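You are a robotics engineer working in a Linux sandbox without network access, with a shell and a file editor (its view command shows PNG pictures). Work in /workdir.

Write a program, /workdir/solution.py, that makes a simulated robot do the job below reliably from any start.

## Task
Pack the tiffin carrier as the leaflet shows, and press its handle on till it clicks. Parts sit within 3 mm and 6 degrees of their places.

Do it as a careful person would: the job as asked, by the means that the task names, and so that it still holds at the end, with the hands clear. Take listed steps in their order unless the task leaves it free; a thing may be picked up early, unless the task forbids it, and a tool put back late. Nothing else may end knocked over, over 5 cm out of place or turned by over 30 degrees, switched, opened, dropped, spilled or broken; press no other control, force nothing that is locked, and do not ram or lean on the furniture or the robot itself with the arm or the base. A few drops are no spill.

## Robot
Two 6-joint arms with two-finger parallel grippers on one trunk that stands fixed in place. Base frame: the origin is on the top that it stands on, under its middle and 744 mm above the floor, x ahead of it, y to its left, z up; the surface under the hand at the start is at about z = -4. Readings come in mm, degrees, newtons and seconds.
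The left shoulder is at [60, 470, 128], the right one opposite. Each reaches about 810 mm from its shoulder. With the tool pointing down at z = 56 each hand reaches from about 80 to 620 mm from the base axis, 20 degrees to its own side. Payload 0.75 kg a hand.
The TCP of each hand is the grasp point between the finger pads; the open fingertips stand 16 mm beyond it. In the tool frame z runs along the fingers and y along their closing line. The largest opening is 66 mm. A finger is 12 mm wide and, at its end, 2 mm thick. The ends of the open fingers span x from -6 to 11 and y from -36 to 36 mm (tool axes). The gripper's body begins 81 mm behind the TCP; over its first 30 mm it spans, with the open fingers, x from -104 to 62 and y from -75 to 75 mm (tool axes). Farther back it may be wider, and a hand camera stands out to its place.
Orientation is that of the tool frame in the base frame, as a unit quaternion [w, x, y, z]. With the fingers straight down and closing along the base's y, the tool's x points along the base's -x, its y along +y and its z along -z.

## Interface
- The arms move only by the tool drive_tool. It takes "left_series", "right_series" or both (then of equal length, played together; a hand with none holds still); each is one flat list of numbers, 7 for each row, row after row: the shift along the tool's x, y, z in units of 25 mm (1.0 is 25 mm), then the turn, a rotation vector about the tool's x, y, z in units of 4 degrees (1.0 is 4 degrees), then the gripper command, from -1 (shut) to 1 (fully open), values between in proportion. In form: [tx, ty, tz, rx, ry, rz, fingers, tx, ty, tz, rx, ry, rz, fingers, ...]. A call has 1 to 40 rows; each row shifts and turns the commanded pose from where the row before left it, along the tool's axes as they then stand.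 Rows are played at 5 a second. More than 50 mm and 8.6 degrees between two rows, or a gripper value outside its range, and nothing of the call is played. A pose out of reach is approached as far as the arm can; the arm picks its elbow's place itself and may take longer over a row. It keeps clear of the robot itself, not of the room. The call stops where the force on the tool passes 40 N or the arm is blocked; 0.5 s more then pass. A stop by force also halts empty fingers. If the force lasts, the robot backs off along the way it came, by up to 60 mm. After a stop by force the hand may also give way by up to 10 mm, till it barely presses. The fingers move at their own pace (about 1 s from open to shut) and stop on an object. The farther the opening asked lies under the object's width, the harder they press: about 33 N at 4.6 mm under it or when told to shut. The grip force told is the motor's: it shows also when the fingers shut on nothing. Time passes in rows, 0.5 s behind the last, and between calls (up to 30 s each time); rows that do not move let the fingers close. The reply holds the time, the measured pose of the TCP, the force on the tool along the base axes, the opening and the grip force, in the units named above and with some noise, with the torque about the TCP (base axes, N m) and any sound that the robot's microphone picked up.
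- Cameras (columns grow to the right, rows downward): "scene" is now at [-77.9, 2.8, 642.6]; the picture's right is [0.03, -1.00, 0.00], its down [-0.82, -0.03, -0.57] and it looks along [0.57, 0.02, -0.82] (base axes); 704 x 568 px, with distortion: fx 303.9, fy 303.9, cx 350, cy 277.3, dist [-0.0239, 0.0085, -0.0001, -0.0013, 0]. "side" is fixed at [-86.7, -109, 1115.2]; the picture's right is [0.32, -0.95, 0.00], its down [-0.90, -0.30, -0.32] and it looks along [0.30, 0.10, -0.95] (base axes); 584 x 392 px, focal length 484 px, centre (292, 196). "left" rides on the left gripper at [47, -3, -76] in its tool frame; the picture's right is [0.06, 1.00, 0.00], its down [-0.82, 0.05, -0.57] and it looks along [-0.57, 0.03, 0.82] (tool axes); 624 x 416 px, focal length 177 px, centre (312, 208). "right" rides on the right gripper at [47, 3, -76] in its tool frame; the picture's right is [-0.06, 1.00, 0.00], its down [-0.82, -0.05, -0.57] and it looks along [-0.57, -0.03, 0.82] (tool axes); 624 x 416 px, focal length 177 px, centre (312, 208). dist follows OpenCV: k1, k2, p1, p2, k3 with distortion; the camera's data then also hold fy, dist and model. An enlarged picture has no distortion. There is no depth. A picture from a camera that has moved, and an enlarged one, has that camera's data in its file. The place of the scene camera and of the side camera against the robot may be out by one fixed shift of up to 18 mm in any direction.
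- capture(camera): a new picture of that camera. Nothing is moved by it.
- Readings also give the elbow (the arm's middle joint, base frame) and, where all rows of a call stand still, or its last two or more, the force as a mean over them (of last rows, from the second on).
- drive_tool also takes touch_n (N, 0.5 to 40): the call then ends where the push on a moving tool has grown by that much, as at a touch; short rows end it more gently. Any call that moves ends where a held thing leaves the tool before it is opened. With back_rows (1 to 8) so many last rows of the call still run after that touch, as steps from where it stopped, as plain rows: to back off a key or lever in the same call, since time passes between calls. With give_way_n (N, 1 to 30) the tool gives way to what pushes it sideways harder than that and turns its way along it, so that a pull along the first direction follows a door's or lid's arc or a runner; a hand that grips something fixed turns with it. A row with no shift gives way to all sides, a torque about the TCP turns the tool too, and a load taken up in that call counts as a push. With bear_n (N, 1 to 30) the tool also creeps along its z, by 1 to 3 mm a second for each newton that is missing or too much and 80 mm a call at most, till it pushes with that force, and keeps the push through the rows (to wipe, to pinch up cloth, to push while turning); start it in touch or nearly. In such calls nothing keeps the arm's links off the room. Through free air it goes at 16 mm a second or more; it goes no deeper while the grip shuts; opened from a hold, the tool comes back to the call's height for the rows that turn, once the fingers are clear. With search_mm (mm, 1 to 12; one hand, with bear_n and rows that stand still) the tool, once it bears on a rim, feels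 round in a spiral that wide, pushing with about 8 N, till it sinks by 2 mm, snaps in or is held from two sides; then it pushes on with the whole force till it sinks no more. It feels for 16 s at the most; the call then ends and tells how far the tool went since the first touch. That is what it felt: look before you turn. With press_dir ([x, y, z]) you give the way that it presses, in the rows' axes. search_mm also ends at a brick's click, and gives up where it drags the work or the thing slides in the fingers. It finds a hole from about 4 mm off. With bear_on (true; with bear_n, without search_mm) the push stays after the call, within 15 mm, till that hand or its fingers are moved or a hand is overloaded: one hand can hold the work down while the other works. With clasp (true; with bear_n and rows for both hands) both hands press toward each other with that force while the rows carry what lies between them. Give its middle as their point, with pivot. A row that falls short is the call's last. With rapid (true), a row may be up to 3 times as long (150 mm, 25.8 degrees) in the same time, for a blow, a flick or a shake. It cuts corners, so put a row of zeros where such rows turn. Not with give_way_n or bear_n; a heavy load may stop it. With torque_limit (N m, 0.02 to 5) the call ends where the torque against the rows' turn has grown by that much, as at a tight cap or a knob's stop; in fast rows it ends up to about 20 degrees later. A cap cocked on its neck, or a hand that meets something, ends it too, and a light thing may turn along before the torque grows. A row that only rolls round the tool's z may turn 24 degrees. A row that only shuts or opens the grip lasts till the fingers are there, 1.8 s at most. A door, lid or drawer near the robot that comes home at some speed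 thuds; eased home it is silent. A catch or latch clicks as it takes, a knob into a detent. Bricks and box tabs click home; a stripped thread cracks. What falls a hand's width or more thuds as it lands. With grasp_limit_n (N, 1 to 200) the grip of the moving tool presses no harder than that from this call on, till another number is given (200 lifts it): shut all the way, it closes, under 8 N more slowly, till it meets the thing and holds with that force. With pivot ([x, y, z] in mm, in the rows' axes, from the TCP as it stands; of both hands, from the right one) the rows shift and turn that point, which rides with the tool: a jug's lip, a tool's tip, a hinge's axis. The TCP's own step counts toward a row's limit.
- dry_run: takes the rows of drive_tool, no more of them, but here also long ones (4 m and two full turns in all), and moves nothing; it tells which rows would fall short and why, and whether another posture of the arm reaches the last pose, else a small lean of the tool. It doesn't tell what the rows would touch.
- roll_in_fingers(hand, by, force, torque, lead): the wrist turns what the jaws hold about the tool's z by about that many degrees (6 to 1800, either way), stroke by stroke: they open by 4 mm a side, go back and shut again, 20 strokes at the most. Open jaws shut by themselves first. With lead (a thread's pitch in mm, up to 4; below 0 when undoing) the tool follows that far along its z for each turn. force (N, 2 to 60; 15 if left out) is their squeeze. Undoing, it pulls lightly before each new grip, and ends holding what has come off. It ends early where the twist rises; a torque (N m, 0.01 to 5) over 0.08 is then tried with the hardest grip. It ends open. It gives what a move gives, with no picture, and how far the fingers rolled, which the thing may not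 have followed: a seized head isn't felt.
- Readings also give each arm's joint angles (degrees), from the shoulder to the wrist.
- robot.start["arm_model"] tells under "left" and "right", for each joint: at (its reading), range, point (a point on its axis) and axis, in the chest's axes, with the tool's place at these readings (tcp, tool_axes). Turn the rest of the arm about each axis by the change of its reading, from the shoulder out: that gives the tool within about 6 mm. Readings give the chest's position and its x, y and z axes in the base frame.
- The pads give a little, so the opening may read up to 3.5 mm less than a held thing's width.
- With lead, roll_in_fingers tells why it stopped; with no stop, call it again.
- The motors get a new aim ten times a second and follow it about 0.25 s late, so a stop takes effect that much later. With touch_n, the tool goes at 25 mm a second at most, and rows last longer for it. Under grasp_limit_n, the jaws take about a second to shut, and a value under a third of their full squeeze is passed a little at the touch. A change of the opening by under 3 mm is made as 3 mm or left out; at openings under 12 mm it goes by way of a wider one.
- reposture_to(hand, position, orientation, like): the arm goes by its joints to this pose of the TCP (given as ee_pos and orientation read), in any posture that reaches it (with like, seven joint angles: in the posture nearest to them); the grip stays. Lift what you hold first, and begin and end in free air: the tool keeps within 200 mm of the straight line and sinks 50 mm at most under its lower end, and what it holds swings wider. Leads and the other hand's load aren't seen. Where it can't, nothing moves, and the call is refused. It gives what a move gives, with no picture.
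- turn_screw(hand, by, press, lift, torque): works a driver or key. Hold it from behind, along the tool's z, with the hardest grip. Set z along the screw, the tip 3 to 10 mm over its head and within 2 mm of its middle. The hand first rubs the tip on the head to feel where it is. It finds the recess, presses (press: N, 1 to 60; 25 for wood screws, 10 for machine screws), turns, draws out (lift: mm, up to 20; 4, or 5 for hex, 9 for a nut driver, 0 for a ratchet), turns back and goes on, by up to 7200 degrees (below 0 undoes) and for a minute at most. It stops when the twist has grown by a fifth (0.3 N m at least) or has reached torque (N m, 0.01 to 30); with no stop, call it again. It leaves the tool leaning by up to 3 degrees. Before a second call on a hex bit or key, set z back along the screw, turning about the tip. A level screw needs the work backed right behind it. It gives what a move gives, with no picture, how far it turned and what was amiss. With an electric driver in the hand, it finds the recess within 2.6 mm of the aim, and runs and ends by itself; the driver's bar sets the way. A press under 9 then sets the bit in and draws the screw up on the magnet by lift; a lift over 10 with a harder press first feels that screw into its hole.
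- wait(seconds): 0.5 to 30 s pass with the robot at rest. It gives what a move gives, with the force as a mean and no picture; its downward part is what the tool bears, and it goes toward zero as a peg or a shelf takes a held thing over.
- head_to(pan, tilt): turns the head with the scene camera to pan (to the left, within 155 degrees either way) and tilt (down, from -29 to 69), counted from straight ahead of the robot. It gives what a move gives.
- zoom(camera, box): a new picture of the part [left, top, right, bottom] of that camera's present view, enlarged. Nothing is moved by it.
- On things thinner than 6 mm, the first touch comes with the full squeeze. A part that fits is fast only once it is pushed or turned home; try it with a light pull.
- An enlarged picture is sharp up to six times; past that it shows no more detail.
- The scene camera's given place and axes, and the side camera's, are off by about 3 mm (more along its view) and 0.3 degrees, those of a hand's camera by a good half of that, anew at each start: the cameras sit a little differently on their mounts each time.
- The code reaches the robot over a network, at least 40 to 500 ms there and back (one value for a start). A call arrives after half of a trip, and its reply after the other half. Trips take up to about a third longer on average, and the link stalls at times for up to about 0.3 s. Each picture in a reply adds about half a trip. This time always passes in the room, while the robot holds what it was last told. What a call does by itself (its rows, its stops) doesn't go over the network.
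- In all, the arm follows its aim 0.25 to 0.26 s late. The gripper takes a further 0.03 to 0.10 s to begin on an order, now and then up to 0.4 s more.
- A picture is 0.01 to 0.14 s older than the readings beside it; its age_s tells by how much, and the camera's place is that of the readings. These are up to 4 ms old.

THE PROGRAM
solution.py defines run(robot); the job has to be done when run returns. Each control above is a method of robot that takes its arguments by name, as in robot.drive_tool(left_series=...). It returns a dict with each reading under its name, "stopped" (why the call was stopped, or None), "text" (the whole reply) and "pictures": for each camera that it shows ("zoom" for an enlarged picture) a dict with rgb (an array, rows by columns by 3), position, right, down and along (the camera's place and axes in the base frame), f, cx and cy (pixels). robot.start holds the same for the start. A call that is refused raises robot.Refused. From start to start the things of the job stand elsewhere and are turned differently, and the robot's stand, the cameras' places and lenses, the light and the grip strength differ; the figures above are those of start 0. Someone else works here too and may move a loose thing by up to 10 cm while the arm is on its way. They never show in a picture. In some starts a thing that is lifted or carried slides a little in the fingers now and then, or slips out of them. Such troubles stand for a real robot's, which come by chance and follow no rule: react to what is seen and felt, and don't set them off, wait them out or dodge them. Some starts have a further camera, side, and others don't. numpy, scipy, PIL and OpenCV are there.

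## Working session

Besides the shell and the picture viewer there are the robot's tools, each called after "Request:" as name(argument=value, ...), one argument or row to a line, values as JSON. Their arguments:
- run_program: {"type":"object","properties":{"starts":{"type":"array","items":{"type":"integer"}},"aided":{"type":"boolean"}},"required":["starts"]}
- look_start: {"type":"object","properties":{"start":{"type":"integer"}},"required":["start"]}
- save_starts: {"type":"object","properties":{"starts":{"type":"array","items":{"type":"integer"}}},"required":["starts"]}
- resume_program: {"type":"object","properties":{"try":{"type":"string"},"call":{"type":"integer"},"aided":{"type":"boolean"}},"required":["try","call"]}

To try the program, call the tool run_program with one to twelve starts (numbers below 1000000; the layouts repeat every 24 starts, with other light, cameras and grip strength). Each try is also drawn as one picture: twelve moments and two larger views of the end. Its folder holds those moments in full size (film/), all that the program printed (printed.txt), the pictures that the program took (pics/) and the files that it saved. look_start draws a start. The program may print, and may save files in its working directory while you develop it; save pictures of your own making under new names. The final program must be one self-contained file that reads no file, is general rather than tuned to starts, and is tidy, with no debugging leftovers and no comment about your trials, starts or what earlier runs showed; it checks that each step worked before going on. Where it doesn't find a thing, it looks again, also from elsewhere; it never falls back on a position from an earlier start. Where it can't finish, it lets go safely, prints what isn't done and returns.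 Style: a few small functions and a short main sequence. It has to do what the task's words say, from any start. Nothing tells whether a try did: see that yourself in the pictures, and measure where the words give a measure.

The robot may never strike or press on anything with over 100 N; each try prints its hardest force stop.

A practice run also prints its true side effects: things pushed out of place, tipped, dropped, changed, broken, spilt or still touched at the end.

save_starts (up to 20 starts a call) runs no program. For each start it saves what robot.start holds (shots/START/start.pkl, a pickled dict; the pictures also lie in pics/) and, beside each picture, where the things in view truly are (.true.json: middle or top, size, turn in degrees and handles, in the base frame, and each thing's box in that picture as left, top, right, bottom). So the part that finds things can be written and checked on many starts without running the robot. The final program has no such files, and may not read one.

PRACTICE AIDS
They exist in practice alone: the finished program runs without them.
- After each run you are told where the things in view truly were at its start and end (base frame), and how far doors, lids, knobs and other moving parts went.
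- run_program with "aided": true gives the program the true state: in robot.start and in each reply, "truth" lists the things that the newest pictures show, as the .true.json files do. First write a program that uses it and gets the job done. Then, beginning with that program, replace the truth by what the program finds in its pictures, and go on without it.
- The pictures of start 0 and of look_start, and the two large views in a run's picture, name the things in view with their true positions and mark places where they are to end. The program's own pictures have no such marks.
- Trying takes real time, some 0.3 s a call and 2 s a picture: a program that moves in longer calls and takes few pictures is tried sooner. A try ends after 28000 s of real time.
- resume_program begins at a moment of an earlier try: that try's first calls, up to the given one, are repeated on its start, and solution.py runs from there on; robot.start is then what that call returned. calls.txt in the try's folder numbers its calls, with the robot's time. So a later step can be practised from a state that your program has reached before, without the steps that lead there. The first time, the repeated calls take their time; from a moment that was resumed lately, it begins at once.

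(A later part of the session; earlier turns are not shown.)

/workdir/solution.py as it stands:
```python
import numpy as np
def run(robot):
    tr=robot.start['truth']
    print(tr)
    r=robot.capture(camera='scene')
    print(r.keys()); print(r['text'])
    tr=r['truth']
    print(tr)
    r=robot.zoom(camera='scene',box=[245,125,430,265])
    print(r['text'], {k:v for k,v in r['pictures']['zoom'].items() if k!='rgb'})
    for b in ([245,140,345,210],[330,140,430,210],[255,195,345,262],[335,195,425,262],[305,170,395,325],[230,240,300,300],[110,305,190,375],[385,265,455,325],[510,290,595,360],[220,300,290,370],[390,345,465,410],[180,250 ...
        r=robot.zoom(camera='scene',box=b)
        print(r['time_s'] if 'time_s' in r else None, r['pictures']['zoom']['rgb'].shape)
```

Request:
run_program(
  starts=[1],
  aided=true,
)

```text
start 1: the program ran to its end; ended at 3 s after 14 calls; force stops 0; side effects: none; picture: runs/003_start1/film.png
truly, at the start (base frame, mm): tiffin frame middle [380.0, 15.0, 124.0], turned -91.0 degrees; yellow tiffin pot middle [272.0, -433.0, 32.0], turned 4.0 degrees; green tiffin pot middle [414.0, 226.0, 32.0], turned -95.0 degrees; blue tiffin pot middle [357.0, -154.0, 32.0], turned -74.0 degrees; pink tiffin pot middle [226.0, 434.0, 32.0], turned 65.0 degrees; chilli sauce cup middle [431.0, 391.0, 20.0], turned -52.0 degrees; tiffin lid middle [165.0, -149.0, 18.0], turned -111.0 degrees; carrying handle middle [258.0, 221.0, 32.0], turned -5.0 degrees; tiffin parts board middle [363.0, -261.0, -2.0], turned -72.0 degrees; tiffin parts board middle [336.0, 299.0, -2.0], turned -95.0 degrees; tiffin leaflet middle [604.0, 38.0, 126.0], turned -86.0 degrees
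truly, at the end (base frame, mm): tiffin frame middle [380.0, 15.0, 124.0], turned -91.0 degrees; yellow tiffin pot middle [272.0, -433.0, 32.0], turned 4.0 degrees; green tiffin pot middle [414.0, 226.0, 32.0], turned -95.0 degrees; blue tiffin pot middle [357.0, -154.0, 32.0], turned -74.0 degrees; pink tiffin pot middle [226.0, 434.0, 32.0], turned 65.0 degrees; chilli sauce cup middle [431.0, 391.0, 20.0], turned -52.0 degrees; tiffin lid middle [165.0, -149.0, 18.0], turned -111.0 degrees; carrying handle middle [258.0, 221.0, 32.0], turned -5.0 degrees; tiffin parts board middle [363.0, -261.0, -2.0], turned -72.0 degrees; tiffin parts board middle [336.0, 299.0, -2.0], turned -95.0 degrees; tiffin leaflet middle [604.0, 38.0, 126.0], turned -86.0 degrees
, 'yaw': -72.0, 'tilt': 0, 'foot_top_z': [-7.0, 3.0]}, {'name': 'tiffin parts board', 'centre': [336.0, 299.0, -2.0], 'size': [280.0, 320.0, 10.0], 'yaw': -95.0, 'tilt': 0, 'foot_top_z': [-7.0, 3.0]}, {'name': 'tiffin leaflet', 'centre': [604.0, 38.0, 126.0], 'size': [420.0, 193.0, 265.0], 'yaw': -86.0, 'tilt': 0, 'foot_top_z': [-7.0, 259.0]}]
dict_keys(['stopped', 'text', 'taken', 'truth', 'pictures'])
taken
[{'name': 'tiffin frame', 'centre': [380.0, 15.0, 124.0], 'size': [132.0, 132.0, 261.0], 'yaw': -91.0, 'tilt': 0, 'foot_top_z': [-7.0, 254.0]}, {'name': 'yellow tiffin pot', 'centre': [272.0, -433.0, 32.0], 'size': [136.0, 112.0, 57.0], 'yaw': 4.0, 'tilt': 0, 'foot_top_z': [3.0, 60.0]}, {'name': 'green tiffin pot', 'centre': [414.0, 226.0, 32.0], 'size': [136.0, 112.0, 57.0], 'yaw': -95.0, 'tilt': 0, 'foot_top_z': [3.0, 60.0]}, {'name': 'blue tiffin pot', 'centre': [357.0, -154.0, 32.0], 'size': [136.0, 112.0, 57.0], 'yaw': -74.0, 'tilt': 0, 'foot_top_z': [3.0, 60.0]}, {'name': 'pink tiffin pot', 'centre':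 [226.0, 434.0, 32.0], 'size': [136.0, 112.0, 57.0], 'yaw': 65.0, 'tilt': 0, 'foot_top_z': [3.0, 60.0]}, {'name': 'chilli sauce cup', 'centre': [431.0, 391.0, 20.0], 'size': [44.0, 44.0, 34.0], 'yaw': -52.0, 'tilt': 0, 'foot_top_z': [3.0, 37.0]}, {'name': 'tiffin lid', 'centre': [165.0, -149.0, 18.0], 'size': [110.0, 110.0, 36.0], 'yaw': -111.0, 'tilt': 8, 'foot_top_z': [-10.0, 46.0]}, {'name': 'carrying handle', 'centre': [258.0, 221.0, 32.0], 'size': [140.0, 26.0, 57.0], 'yaw': -5.0, 'tilt': 0, 'foot_top_z': [3.0, 60.0]}, {'name': 'tiffin parts board', 'centre': [363.0, -261.0, -2.0], 'size': [280.0, 320.0, 10.0], 'yaw': -72.0, 'tilt': 0, 'foot_top_z': [-7.0, 3.0]}, {'name': 'tiffin parts board', 'centre': [336.0, 299.0, -2.0], 'size': [280.0, 320.0, 10.0], 'yaw': -95.0, 'tilt': 0, 'foot_top_z': [-7.0, 3.0]}, {'name': 'tiffin leaflet', 'centre': [604.0, 38.0, 126.0], 'size': [420.0, 193.0, 265.0], 'yaw': -86.0, 'tilt': 0, 'foot_top_z': [-7.0, 259.0]}]
3.78 times; it has an f, cx and cy of its own {'position': array([-73.7,   1.5, 647.5]), 'right': array([ 0.0177, -0.9998,  0.    ]), 'down': array([-0.7868, -0.0139, -0.617 ]), 'along': array([ 0.6169,  0.0109, -0.787 ]), 'f': 1206.6, 'cx': 398.9, 'cy': 597.7, 'age_s': 0.112}
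None (570, 704, 3)
None (570, 704, 3)
None (570, 704, 3)
None (570, 704, 3)
None (570, 704, 3)
None (570, 704, 3)
None (570, 704, 3)
None (570, 704, 3)
None (570, 704, 3)
None (570, 704, 3)
None (570, 704, 3)
None (570, 704, 3)
```

```bash
cd /workdir; ls runs/003_start1 runs/003_start1/*/; cat runs/003_start1/calls.txt; cat > mont.py <<'E'
import sys
from PIL import Image
def mont(files,out,cols=3,scale=1.0):
    ims=[Image.open(f).convert('RGB') if isinstance(f,str) else Image.fromarray(f) for f in files]
    ims=[m.resize((int(m.width*scale),int(m.height*scale)),Image.LANCZOS) for m in ims]
    w=max(m.width for m in ims);h=max(m.height for m in ims)
    rows=(len(ims)+cols-1)//cols
    W=Image.new('RGB',(w*cols,h*rows))
    for i,m in enumerate(ims): W.paste(m,(w*(i%cols),h*(i//cols)))
    W.save(out)
if __name__=='__main__':
    mont(sys.argv[4:],sys.argv[1],int(sys.argv[2]),float(sys.argv[3]))
E
f=(runs/003_start1/pics/*zoom.png); python3 mont.py pics/m.png 2 1.3 ${f[@]:1:4}; python3 mont.py pics/m2.png 3 1 ${f[@]:5:8} ${f[0]}
```

```text
runs/003_start1:
calls.txt
film
film.png
pics
printed.txt
solution.py

runs/003_start1/film/:
00_0s.png
01_0s.png
02_0s.png
03_0s.png
04_0s.png
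05_0s.png
06_0s.png
07_0s.png
08_0s.png
09_3s.png
10_3s.png
11_3s.png

runs/003_start1/pics/:
000_left.json
000_left.png
000_right.json
000_right.png
000_scene.json
000_scene.png
000_side.json
000_side.png
001_scene.json
001_scene.png
002_zoom.json
002_zoom.png
003_zoom.json
003_zoom.png
004_zoom.json
004_zoom.png
005_zoom.json
005_zoom.png
006_zoom.json
006_zoom.png
007_zoom.json
007_zoom.png
008_zoom.json
008_zoom.png
009_zoom.json
009_zoom.png
010_zoom.json
010_zoom.png
011_zoom.json
011_zoom.png
012_zoom.json
012_zoom.png
013_zoom.json
013_zoom.png
014_zoom.json
014_zoom.png
1 0.1 s capture
2 0.3 s zoom
3 0.6 s zoom
4 0.8 s zoom
5 1.0 s zoom
6 1.2 s zoom
7 1.4 s zoom
8 1.7 s zoom
9 1.9 s zoom
10 2.1 s zoom
11 2.3 s zoom
12 2.5 s zoom
13 2.8 s zoom
14 3.0 s zoom
```

View /workdir/pics/m.png

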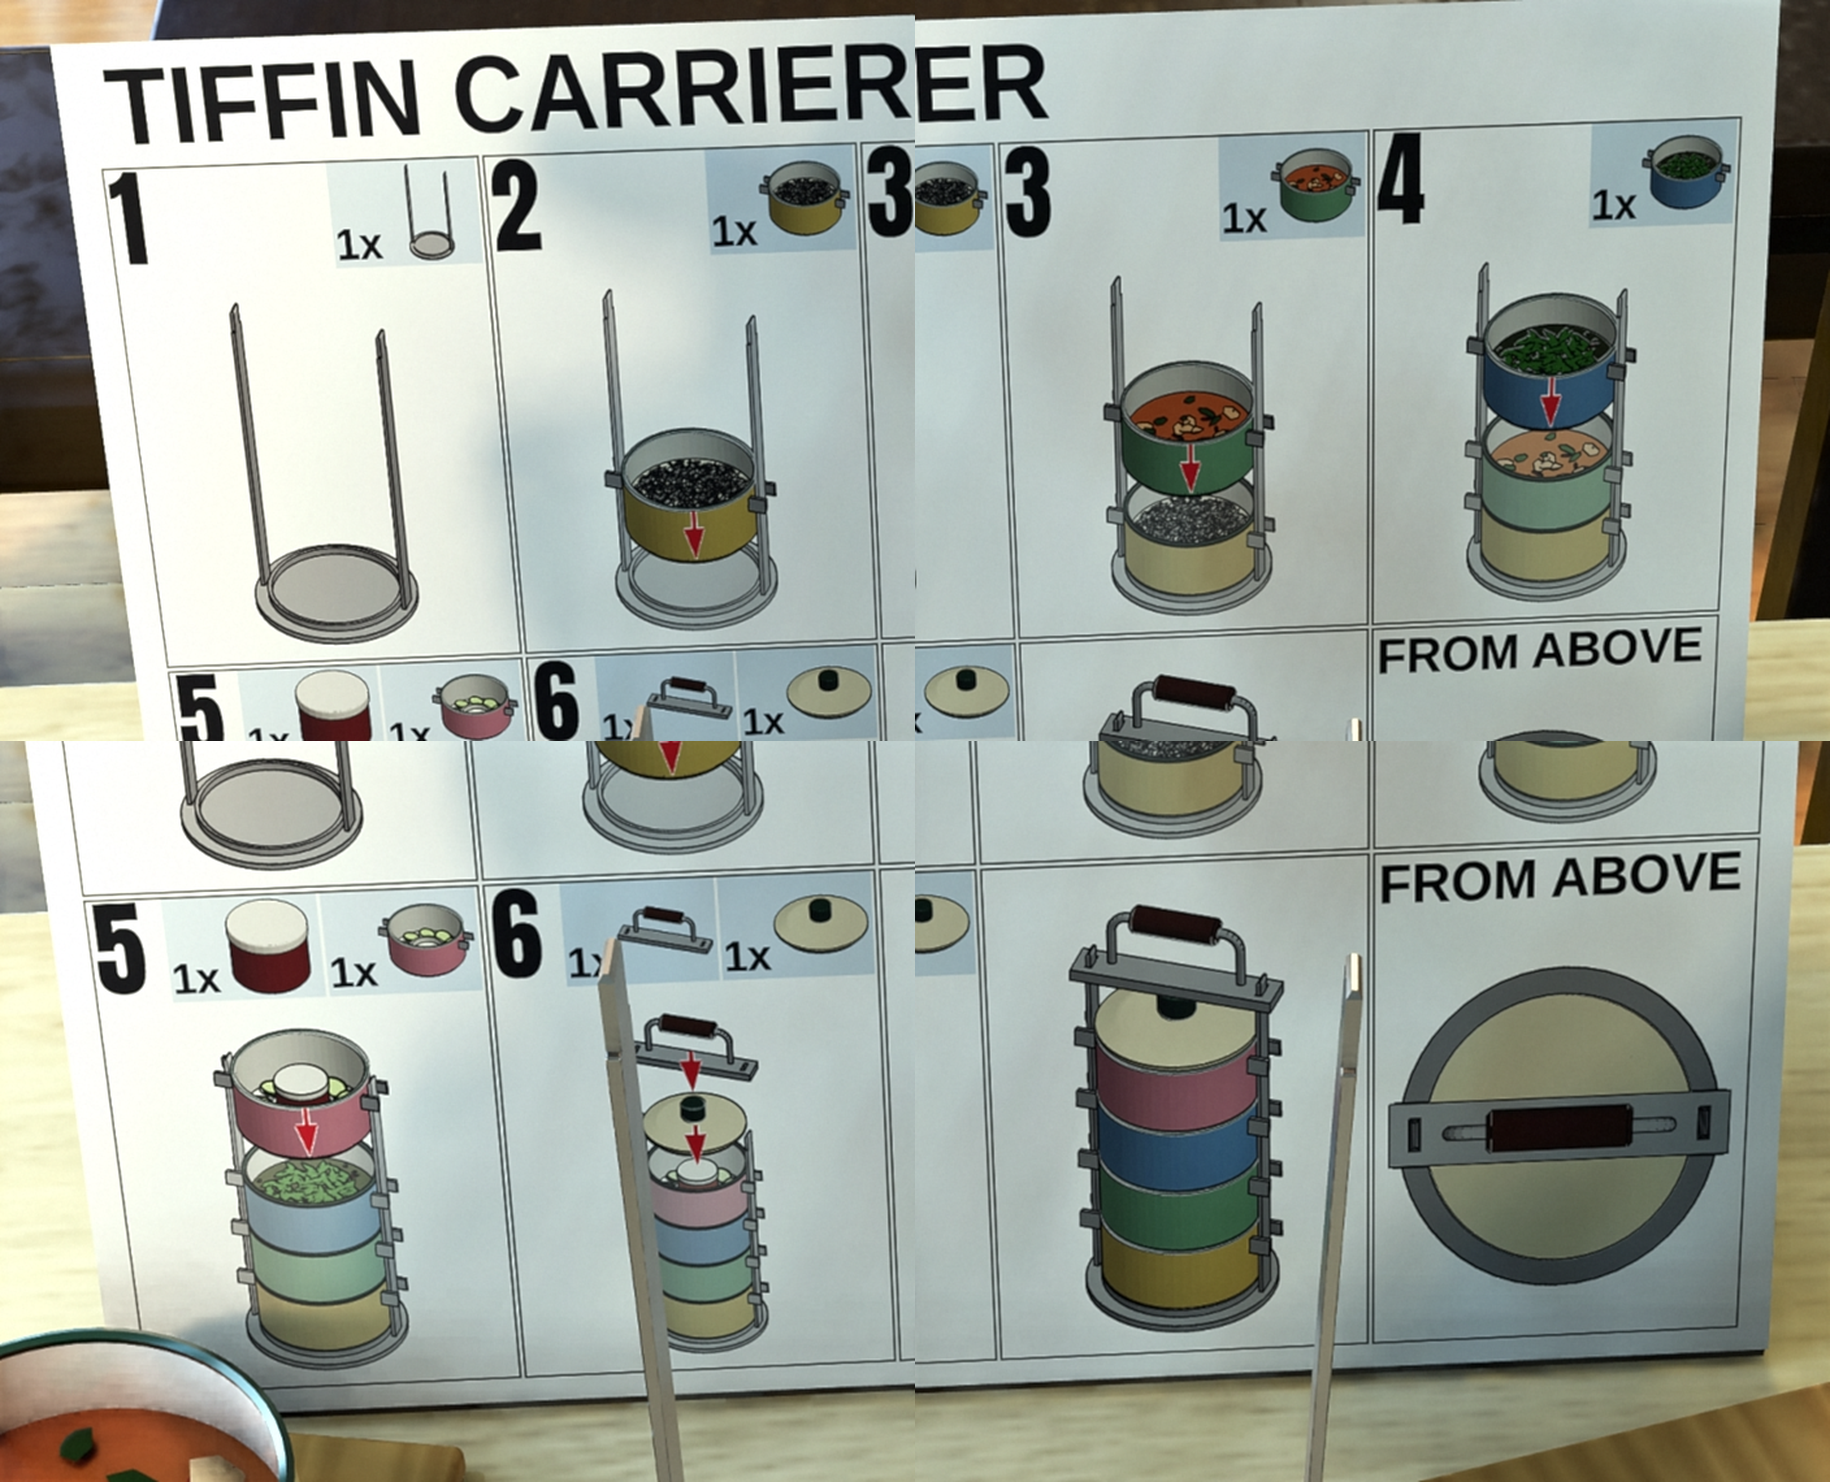

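View /workdir/pics/m2.png

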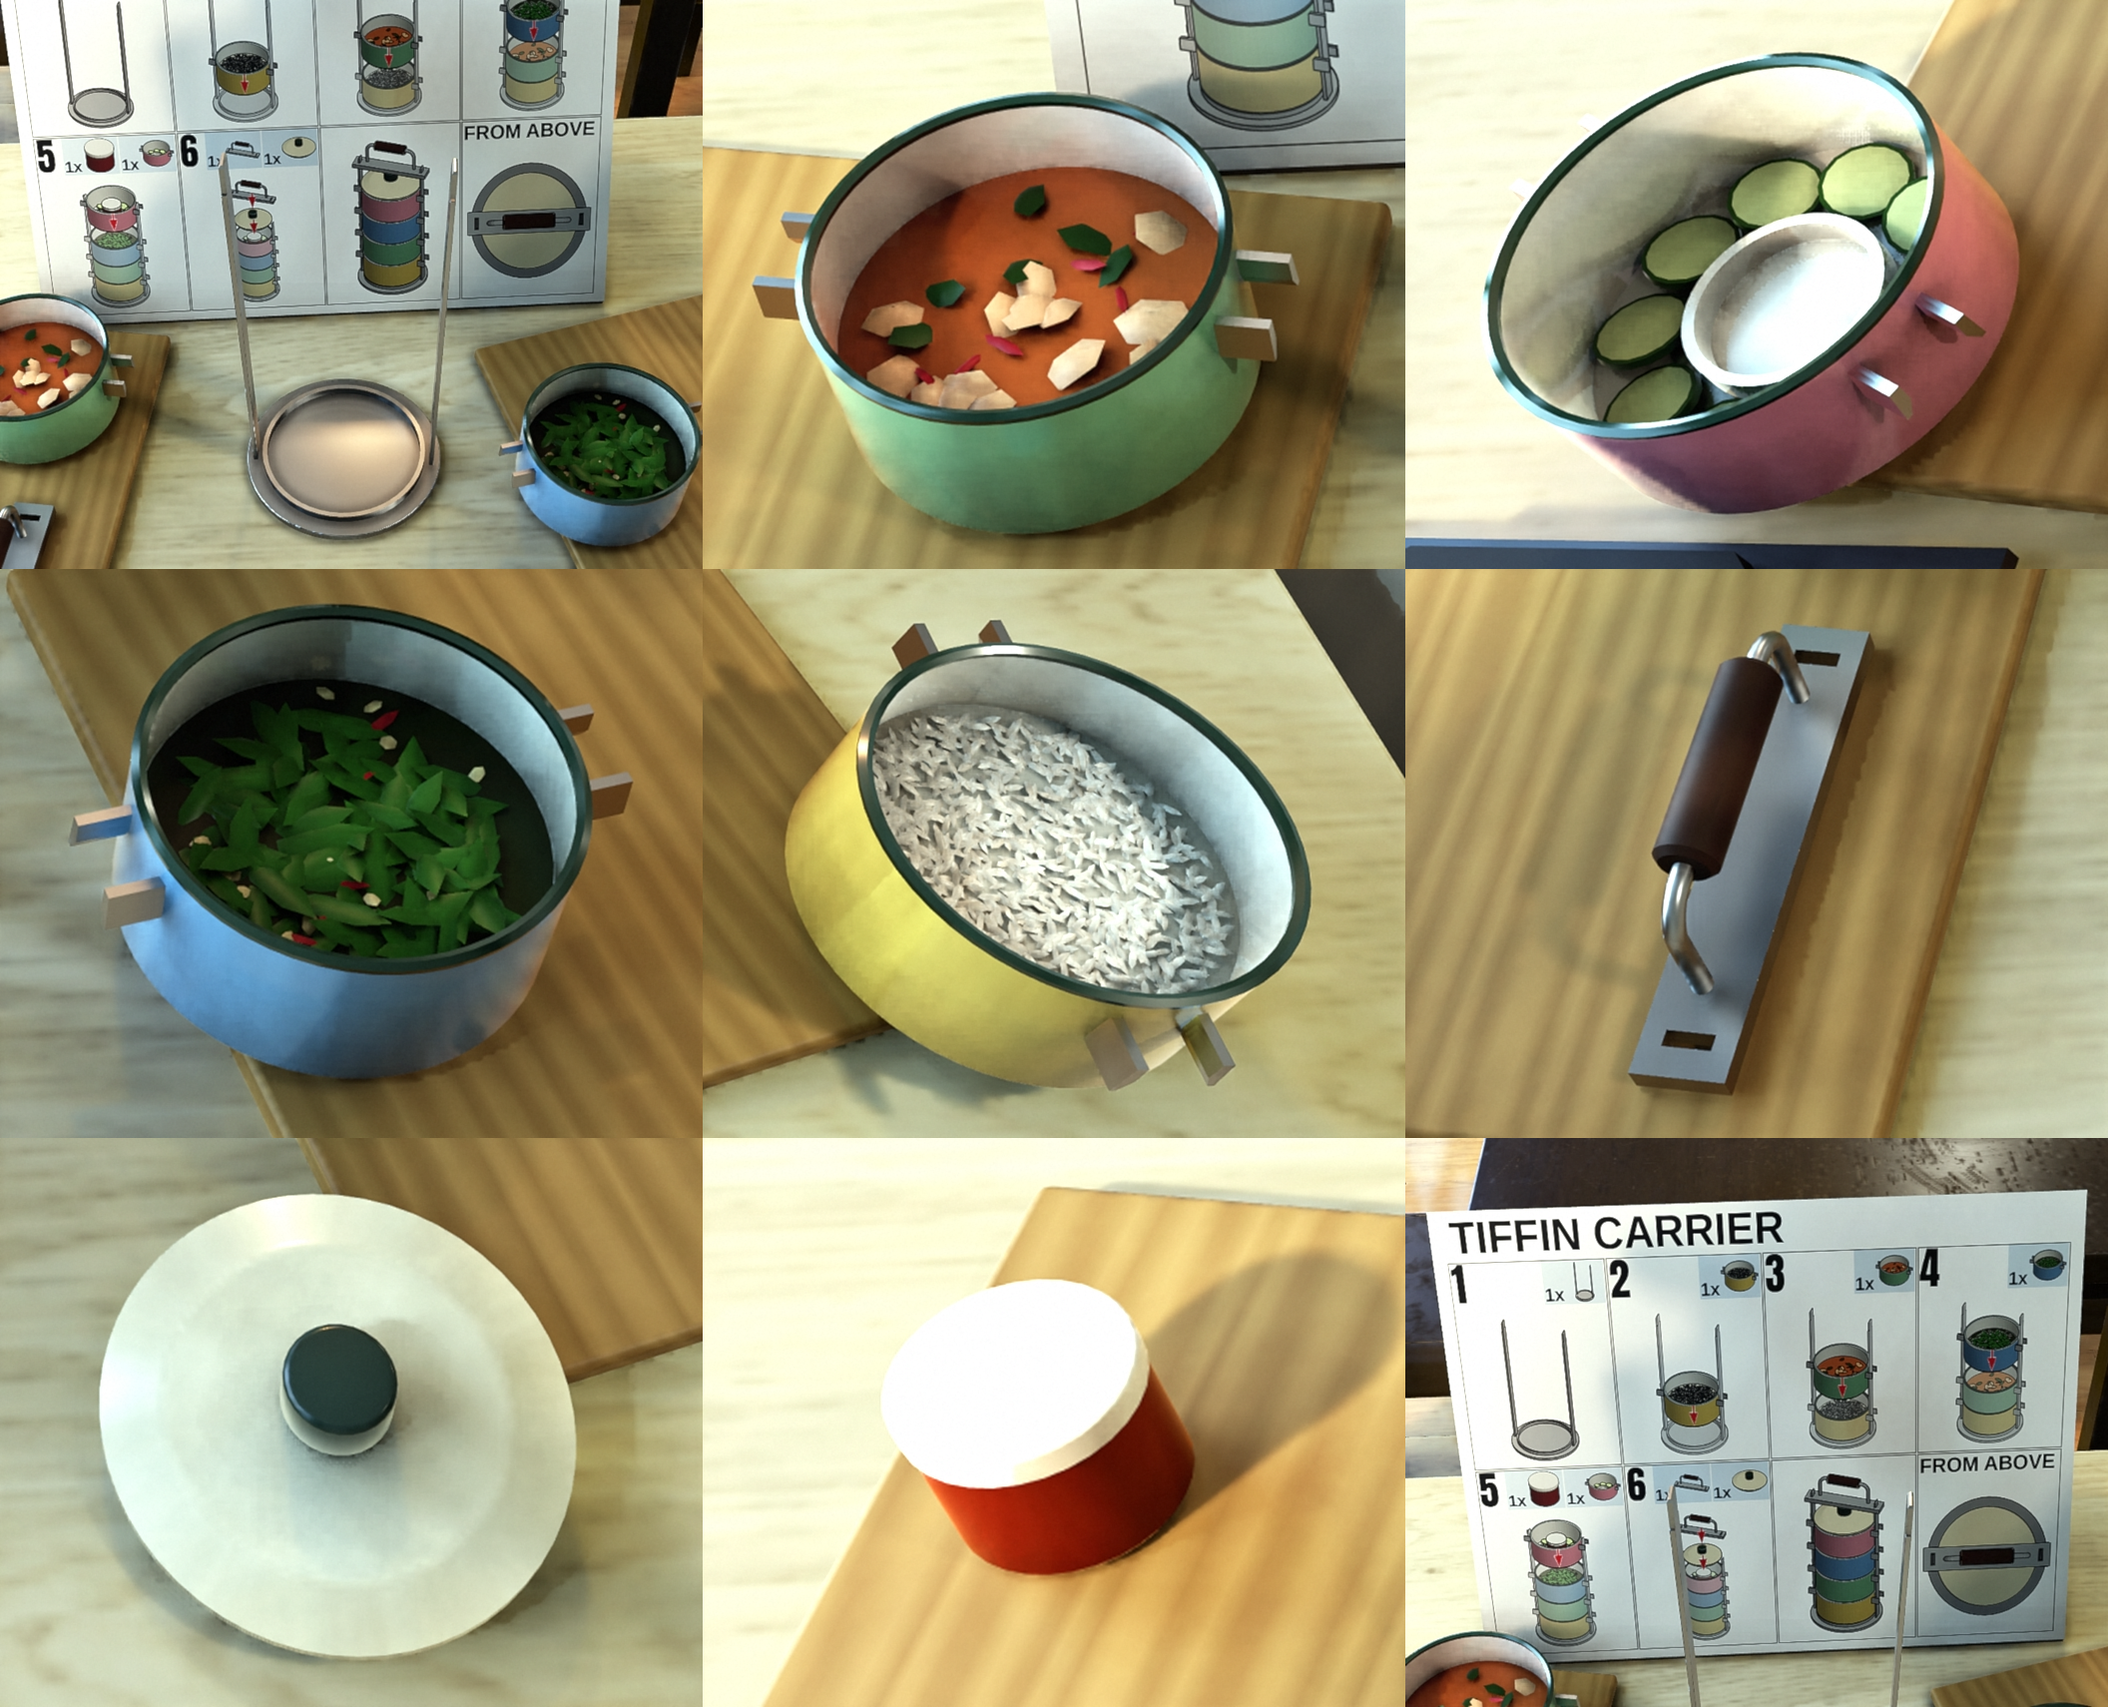

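```bash
cd /workdir
python3 -c "
import json,glob,pickle,os
for s in sorted(int(x) for x in os.listdir('shots')):
    d=pickle.load(open(f'shots/{s}/start.pkl','rb'))
    T={}
    for c in ['side','left','right','scene']:
      for t in json.load(open(f'shots/{s}/pics/000_{c}.true.json'))['things']: T[t['name']]=t
    o=f'{s:2d} '
    for n in ['tiffin frame','yellow tiffin pot','green tiffin pot','blue tiffin pot','pink tiffin pot','chilli sauce cup','tiffin lid','carrying handle']:
        t=T[n]; o+='|%3d %4d'%tuple(t['centre'][:2])+(' %4d'%t['yaw'] if 'cup' not in n and 'lid' not in n else '')+(' T%d'%t['tilt'] if t['tilt'] else '')+('*' if abs(t['foot_top_z'][0]-T['tiffin frame']['foot_top_z'][0])<3 and 'frame' not in n else '')
    print(o, 'f',int(d['pictures']['scene']['f']), int(T['tiffin leaflet']['centre'][0]))
"
```

```text
 0 |347   -1  -82|354 -459  -93|392  206 -101|401 -217  -63|258  397  -45|382  339|253 -266|236  216  -11 f 303 590
 1 |380   15  -91|272 -433    4|414  226  -95|357 -154  -74|226  434   65|431  391|165 -149 T8|258  221   -5 f 319 604
 2 |406  -30  -91|377 -430    4|439  195 -101|420 -250  -75|235  374   29|425  385|209 -298|283  205  -11 f 330 630
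 3 |380  -71  -83|292 -484  177|450  180 -109|433 -374   99|337  358 -109|493  312|203 -255|297  213  -19 f 319 618
 4 |368  -76  -96|278 -471   35|395  139  -95|417 -280  -75|273  331  -24|402  324|171 -279|139   22   89 T96 f 340 598
 5 |371  -80  -91|248 -477  -65|451  145 -104|410 -371  140|535  317  -89|490    2*|200 -252|296  163  -14 f 301 621
 7 |393   67  -73|274 -378  -98|391  307 -105|469 -260 -136|234  530 -140|388  467|202 -150|236  328  -15 f 382 601
 8 |371   50  -90|284 -353  137|434  267 -101|405 -170  -91|371  454  -10|477  427|166 -117|278  277  -11 f 289 609
 9 |347   16  -92|266 -389  -84|403  212 -101|402 -368   92|320  413  -96|422  398|188 -196|247  223  -11 f 329 602
10 |376   60  -70|427 -310 -164|415  290 -102|431 -158  -75|295  497   83|496  438|221 -257|259  302  -12 f 317 608
11 |355  -95  -97|254 -498   49|401  122 -101|392 -299  -82|238  319   71|398  239|220 -307|245  131  -11 f 290 589
12 |360  -21  -86|337 -426  109|387  188 -101|411 -222  -78|322  394 -123|433  337|159 -159 T7|231  199  -11 f 318 605
13 |402  -83  -93|260 -521  133|419  140 -103|445 -352    7|265  334  102|446  282|125 -294 T7|264  156  -13 f 337 614
14 |384  -10 -103|312 -366  176|464  212 -107|340 -190   65|306  424   -3|555  340|178 -190|310  238  -17 f 320 639Traceback (most recent call last):
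  File "<string>", line 11, in <module>
    print(o, 'f',int(d['pictures']['scene']['f']), int(T['tiffin leaflet']['centre'][0]))
                                                       ~^^^^^^^^^^^^^^^^^^
KeyError: 'tiffin leaflet'
```

```bash
cd /workdir; cat > lay.py <<'E'
import json,glob,pickle,os,sys
for s in [int(a) for a in sys.argv[1:]]:
    d=pickle.load(open(f'shots/{s}/start.pkl','rb'))
    T={}
    for c in d['pictures']:
      for t in json.load(open(f'shots/{s}/pics/000_{c}.true.json'))['things']: T[t['name']]=t
    o=f'{s:2d} '
    for n in ['tiffin frame','yellow tiffin pot','green tiffin pot','blue tiffin pot','pink tiffin pot','chilli sauce cup','tiffin lid','carrying handle']:
        t=T.get(n)
        if not t: o+='| ?? '; continue
        o+='|%3d %4d'%tuple(t['centre'][:2])+(' %4d'%t['yaw'] if 'cup' not in n and 'lid' not in n else '')+(' T%d'%t['tilt'] if t['tilt'] else '')+('*' if abs(t['foot_top_z'][0]-T['tiffin frame']['foot_top_z'][0])<3 and 'frame' not in n else '')
    print(o, 'f',int(d['pictures']['scene']['f']), T.get('tiffin leaflet',{}).get('centre'))
E
python3 lay.py 15 16 17 18 19 20 22 23 25 28 29 30; python3 mont.py pics/m.png 3 0.9 shots/{13,15,16,18,28,30}/pics/000_scene.png
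```

```text
15 |357   86  -87|242 -332  167|404  327  -92|342  -85  -63|302  486  169|417  431|196 -121|248  313   -2 f 343 None
16 |363  -37  -89|307 -405  -34|422  186  -96|401 -216  -82|321  354  171|460  342|211 -192|266  182   -6 f 354 [606.0, -36.0, 124.0]
17 |392  -62  -86|376 -465 -105|423  162  -99|413 -266  -74|237  355  125|427  286|156 -233 T8|267  167   -9 f 350 [627.0, -55.0, 126.0]
18 |409  -67  -80|411 -481  168|417  157 -111|440 -287  -68|298  358   41|432  279|195 -303|266  195  -21 f 275 [621.0, -62.0, 129.0]
19 |364   12  -91|347 -418 -138|423  258 -103|479 -247 -161|316  475  -62|512  413|197 -200|268  273  -13 f 345 [605.0, 32.0, 126.0]
20 |377  -55  -84|392 -467  -34|429  142  -98|428 -260  -70|270  337 -163|439  282|182 -281|272  145   -8 f 381 [625.0, -35.0, 124.0]
22 |406   16 -100|338 -335  152|436  217 -113|393 -159  -89|282  433  -49|503  388|144 -113 T12*|183  251   79 T83* f 366 [626.0, -27.0, 124.0]
23 |372  -48  -90|341 -440   12|420  171 -100|401 -267  -73|176  330  -84 T8|491  269|221 -289|264  179  -10 f 303 [620.0, -12.0, 129.0]
25 |380   15  -91|272 -433    4|414  226  -95|357 -154  -74|228  434   66|431  391|165 -149 T8|258  221   -5 f 374 [604.0, 38.0, 125.0]
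28 |368  -76  -96|278 -471   35|395  139  -95|417 -280  -75|273  331  -24|402  324|171 -279|139   22   89 T96 f 364 [598.0, -84.0, 123.0]
29 |371  -80  -91|248 -477  -65|451  145 -104|410 -371  140|535  317  -89|490    2*|200 -252|296  163  -14 f 338 [621.0, -85.0, 124.0]
30 |371  -81  -96|231 -505 -122|426  137 -115|385 -243 -180|421  330  126|531  242|190 -316|277  185  -25 f 312 [622.0, -63.0, 125.0]
```

View /workdir/pics/m.png

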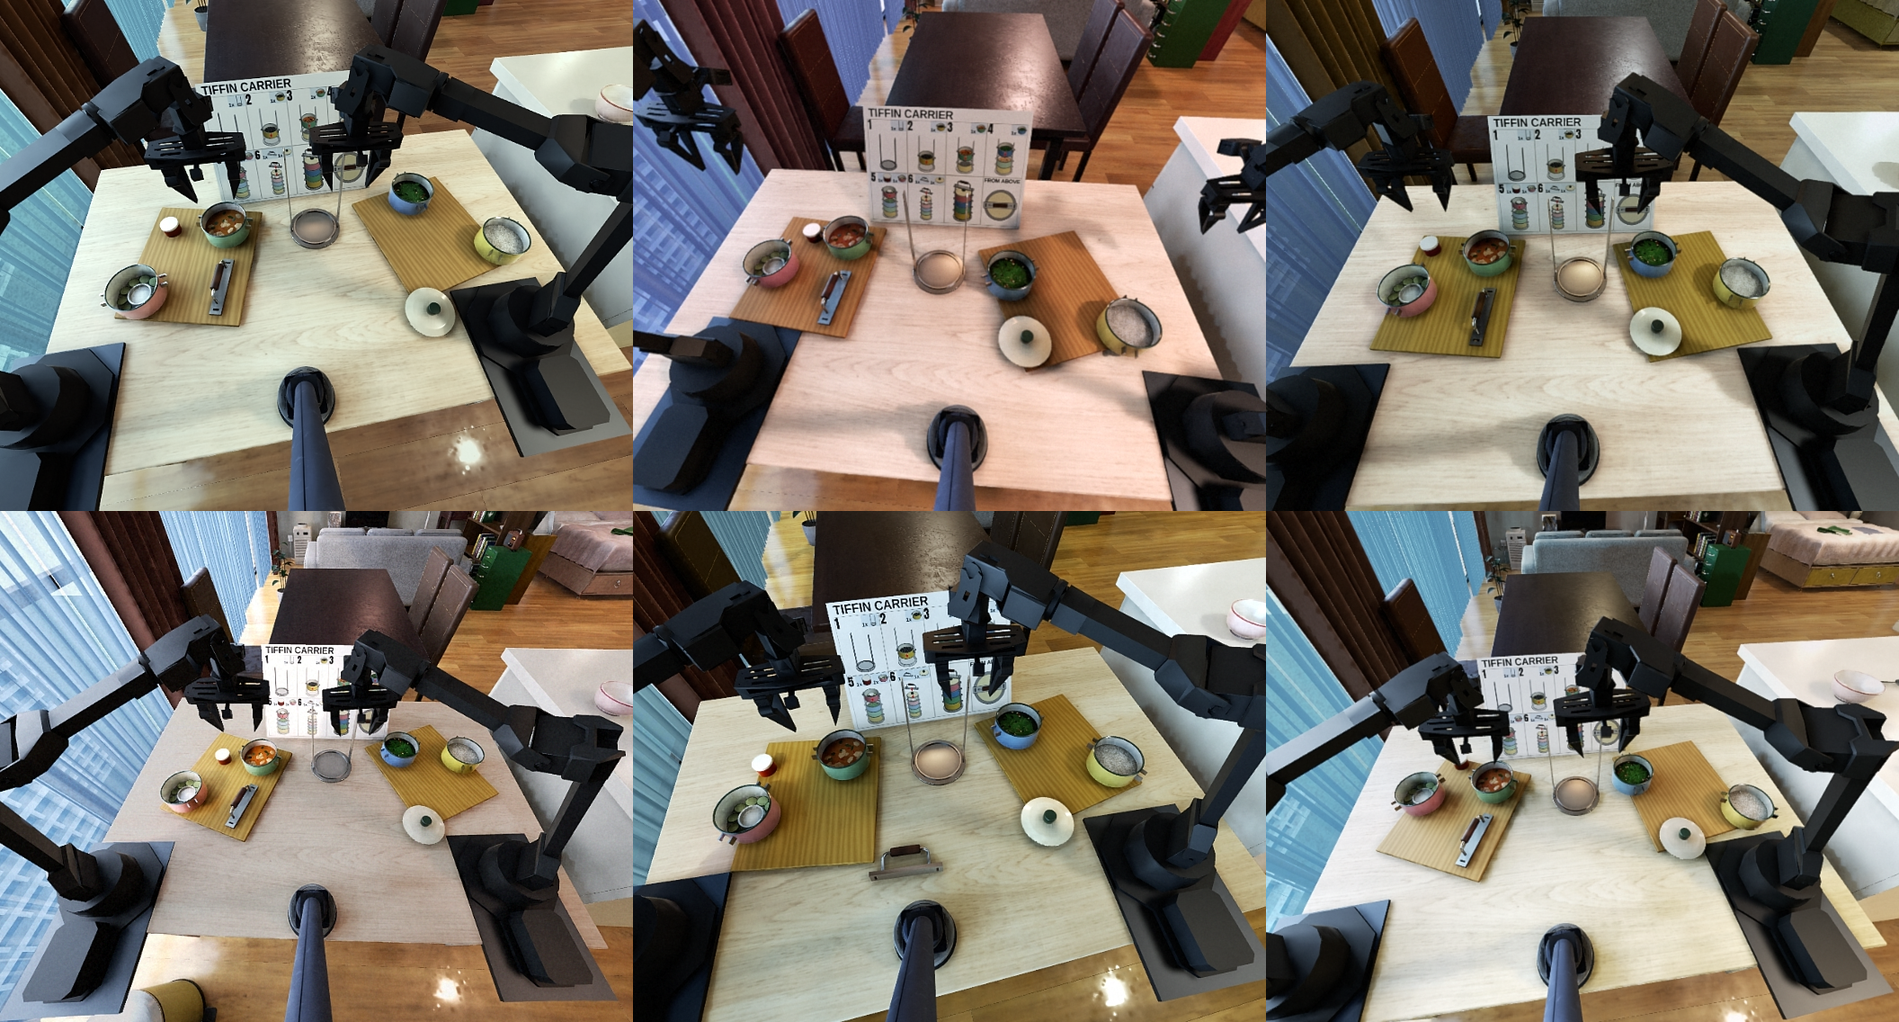

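```bash
cd /workdir; mkdir -p src; cat > src/x0.py <<'E'
import numpy as np, pickle, os, sys
from scipy.spatial.transform import Rotation as Rot
np.set_printoptions(precision=1,suppress=True,linewidth=200)
def pose(r,h):
    q=r[h+'_orientation']; T=np.eye(4); T[:3,:3]=Rot.from_quat([q[1],q[2],q[3],q[0]]).as_matrix(); T[:3,3]=r[h+'_ee_pos']; return T
def rows(A,B,g,step=30,ang=6):
    d=B[:3,3]-A[:3,3]; w=Rot.from_matrix(A[:3,:3].T@B[:3,:3]).as_rotvec()
    n=max(1,int(np.ceil(max(np.linalg.norm(d)/step,np.degrees(np.linalg.norm(w))/ang))))
    out=[];R=A[:3,:3]
    for i in range(n):
        out+=list(R.T@d/n/25)+list(np.degrees(w)/n/4)+[g]; R=R@Rot.from_rotvec(w/n).as_matrix()
    return [float(x) for x in out]
def down(p,yaw):
    T=np.eye(4); T[:3,:3]=Rot.from_euler('z',yaw,degrees=True).as_matrix()@np.diag([-1,1,-1.]); T[:3,3]=p; return T
def show(tag,r,h):
    T=pose(r,h); print(tag,'t',r['time_s'],T[:3,3],Rot.from_matrix(T[:3,:3]@np.diag([-1,1,-1.])).as_rotvec(degrees=True),'F',r[h+'_ft_force'],r[h+'_ft_torque'],'q',r[h+'_joint angles'],r['stopped'])
E
cat src/x0.py - > solution.py <<'E'
def run(robot):
    print(os.getcwd(), os.listdir('.'), os.path.exists('/workdir/src'))
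    r=robot.start; h='right'; show('s',r,h)
    def dr(s,**k):
        return robot.drive_tool(right_series=s,**k)
    r=dr([0,0,0,0,0,0,1]); show('0',r,h); print(r['text'], r.keys(), r['pictures'].keys())
    r=dr([0,0,0,0,0,0,1]); show('0',r,h)
    r=dr([0,0,-2,0,0,0,1]); show('up50',r,h)
    r=dr([0,0,0,0,0,0,1]); show('0',r,h)
    r=dr([0,0,0,0,0,0,1]); show('0',r,h)
    r=dr([0,0,2,0,0,0,1]); show('dn50',r,h)
    r=dr([0,0,0,0,0,0,1]); show('0',r,h)
    for ax in range(3):
      for sg in (1,-1):
        for i in range(4):
            s=[0]*6+[1]; s[ax]=sg*2/25
            r=dr(s); show('ax%d %+d'%(ax,2*sg),r,h)
    r=robot.dry_run(right_series=[0,0,-2,0,0,0,1]); print(r)
    r=robot.dry_run(right_series=[0,0,-20,0,0,0,1]); print(r)
    r=robot.wait(seconds=0.5); print(r['text'])
    r=robot.head_to(pan=-40,tilt=40); print(r['text'], r['pictures'].keys())
E
```

```text
(no output)
```

Request:
run_program(
  starts=[1],
)

```text
start 1: the program ran to its end; ended at 30 s after 35 calls; force stops 0; side effects: none; picture: runs/004_start1/film.png
truly, at the start (base frame, mm): tiffin frame middle [380.0, 15.0, 124.0], turned -91.0 degrees; yellow tiffin pot middle [272.0, -433.0, 32.0], turned 4.0 degrees; green tiffin pot middle [414.0, 226.0, 32.0], turned -95.0 degrees; blue tiffin pot middle [357.0, -154.0, 32.0], turned -74.0 degrees; pink tiffin pot middle [226.0, 434.0, 32.0], turned 65.0 degrees; chilli sauce cup middle [431.0, 391.0, 20.0], turned -52.0 degrees; tiffin lid middle [165.0, -149.0, 18.0], turned -111.0 degrees; carrying handle middle [258.0, 221.0, 32.0], turned -5.0 degrees; tiffin parts board middle [363.0, -261.0, -2.0], turned -72.0 degrees; tiffin parts board middle [336.0, 299.0, -2.0], turned -95.0 degrees; tiffin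 leaflet middle [604.0, 38.0, 126.0], turned -86.0 degrees
truly, at the end (base frame, mm): tiffin frame middle [380.0, 15.0, 124.0], turned -91.0 degrees; yellow tiffin pot middle [272.0, -433.0, 32.0], turned 4.0 degrees; green tiffin pot middle [414.0, 226.0, 32.0], turned -95.0 degrees; blue tiffin pot middle [357.0, -154.0, 32.0], turned -74.0 degrees; pink tiffin pot middle [226.0, 434.0, 32.0], turned 65.0 degrees; chilli sauce cup middle [431.0, 391.0, 20.0], turned -52.0 degrees; tiffin lid middle [165.0, -149.0, 18.0], turned -111.0 degrees; carrying handle middle [258.0, 221.0, 32.0], turned -5.0 degrees; tiffin parts board middle [363.0, -261.0, -2.0], turned -72.0 degrees; tiffin parts board middle [336.0, 299.0, -2.0], turned -95.0 degrees; tiffin leaflet middle [604.0, 38.0, 126.0], turned -86.0 degrees
4, -0.1, 84.0, -0.1] None
ax2 -2 t 24.8 [ 393.7 -470.3  200.3] [-0.1  0.2  0.1] F [-8.0, -0.8, -4.7] [0.01, -0.33, -0.01] q [0.0, -4.3, 0.0, 100.4, -0.1, 84.3, -0.1] None
ax2 -2 t 25.7 [ 393.5 -470.1  201.7] [-0.1  0.3  0.1] F [-8.3, 0.8, -5.0] [0.0, -0.28, -0.01] q [0.0, -4.3, 0.0, 100.1, -0.1, 84.7, -0.1] None
ax2 -2 t 26.5 [ 393.5 -470.2  203.8] [-0.1  0.5  0.1] F [-6.5, 0.8, -5.8] [-0.03, -0.29, -0.03] q [0.0, -4.3, 0.0, 99.7, -0.1, 85.1, -0.1] None
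{'stopped': None, 'text': 'every row is in reach', 'every row is in reach': '', 'pictures': {}}
{'stopped': None, 'text': 'right hand would fall short: row 1 (row 1: joint 5 at its end (1 is at the shoulder); short by 311.0 mm and 0.0 degrees; no clear posture reaches the last pose from here)', 'right hand would fall short': 'row 1 (row 1: joint 5 at its end (1 is at the shoulder); short by 311.0 mm and 0.0 degrees; no clear posture reaches the last pose from here)', 'pictures': {}}
time_s: 27.9
left_ee_pos: [311.9, 279.6, 321.1]
left_orientation: [-0.004, 0.0, 1.0, 0.004]
left_ft_force: [-1.9, 1.3, -2.7]
left_mean force: [-2.37, 1.16, -3.29]
left_ft_torque: [-0.13, -0.26, 0.0]
left_grip_width: 65.9
left_gripper_force: 0.1
left_joint angles: [37.1, -5.3, 0.0, 78.1, -0.1, 107.9, 37.0]
left_elbow: [85.0, 450.9, 432.0]
right_ee_pos: [393.5, -470.2, 203.9]
right_orientation: [-0.004, -0.001, 1.0, -0.001]
right_ft_force: [-6.9, -0.5, -5.0]
right_mean force: [-7.37, -0.23, -5.45]
right_ft_torque: [-0.01, -0.31, -0.03]
right_grip_width: 65.9
right_gripper_force: 0.0
right_joint angles: [0.0, -4.3, 0.0, 99.7, -0.1, 85.2, -0.1]
right_elbow: [97.0, -469.9, 432.1]
chest position: [0.0, 0.1, 127.9]
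chest axes: [[1.0, 0.0, 0.0], [0.0, 1.0, 0.0], [0.0, 0.0, 1.0]]
head pan, tilt: [1.0, 51.9]
time_s: 29.6
left_ee_pos: [311.9, 279.6, 321.1]
left_orientation: [-0.004, 0.0, 1.0, 0.004]
left_ft_force: [-0.9, 1.0, 0.0]
left_ft_torque: [0.03, 0.08, -0.03]
left_grip_width: 65.9
left_gripper_force: 0.1
left_joint angles: [37.1, -5.3, 0.0, 78.2, -0.1, 107.9, 37.0]
left_elbow: [85.0, 450.9, 432.0]
right_ee_pos: [393.6, -470.2, 204.0]
right_orientation: [-0.004, -0.001, 1.0, -0.001]
right_ft_force: [-7.1, 0.4, -5.3]
right_ft_torque: [-0.01, -0.28, 0.0]
right_grip_width: 65.9
right_gripper_force: 0.0
right_joint angles: [0.0, -4.3, 0.0, 99.7, -0.1, 85.2, -0.1]
right_elbow: [97.0, -469.9, 432.1]
chest position: [0.0, 0.1, 127.9]
chest axes: [[1.0, 0.0, 0.0], [0.0, 1.0, 0.0], [0.0, 0.0, 1.0]]
head pan, tilt: [-40.0, 40.0] dict_keys([])
```

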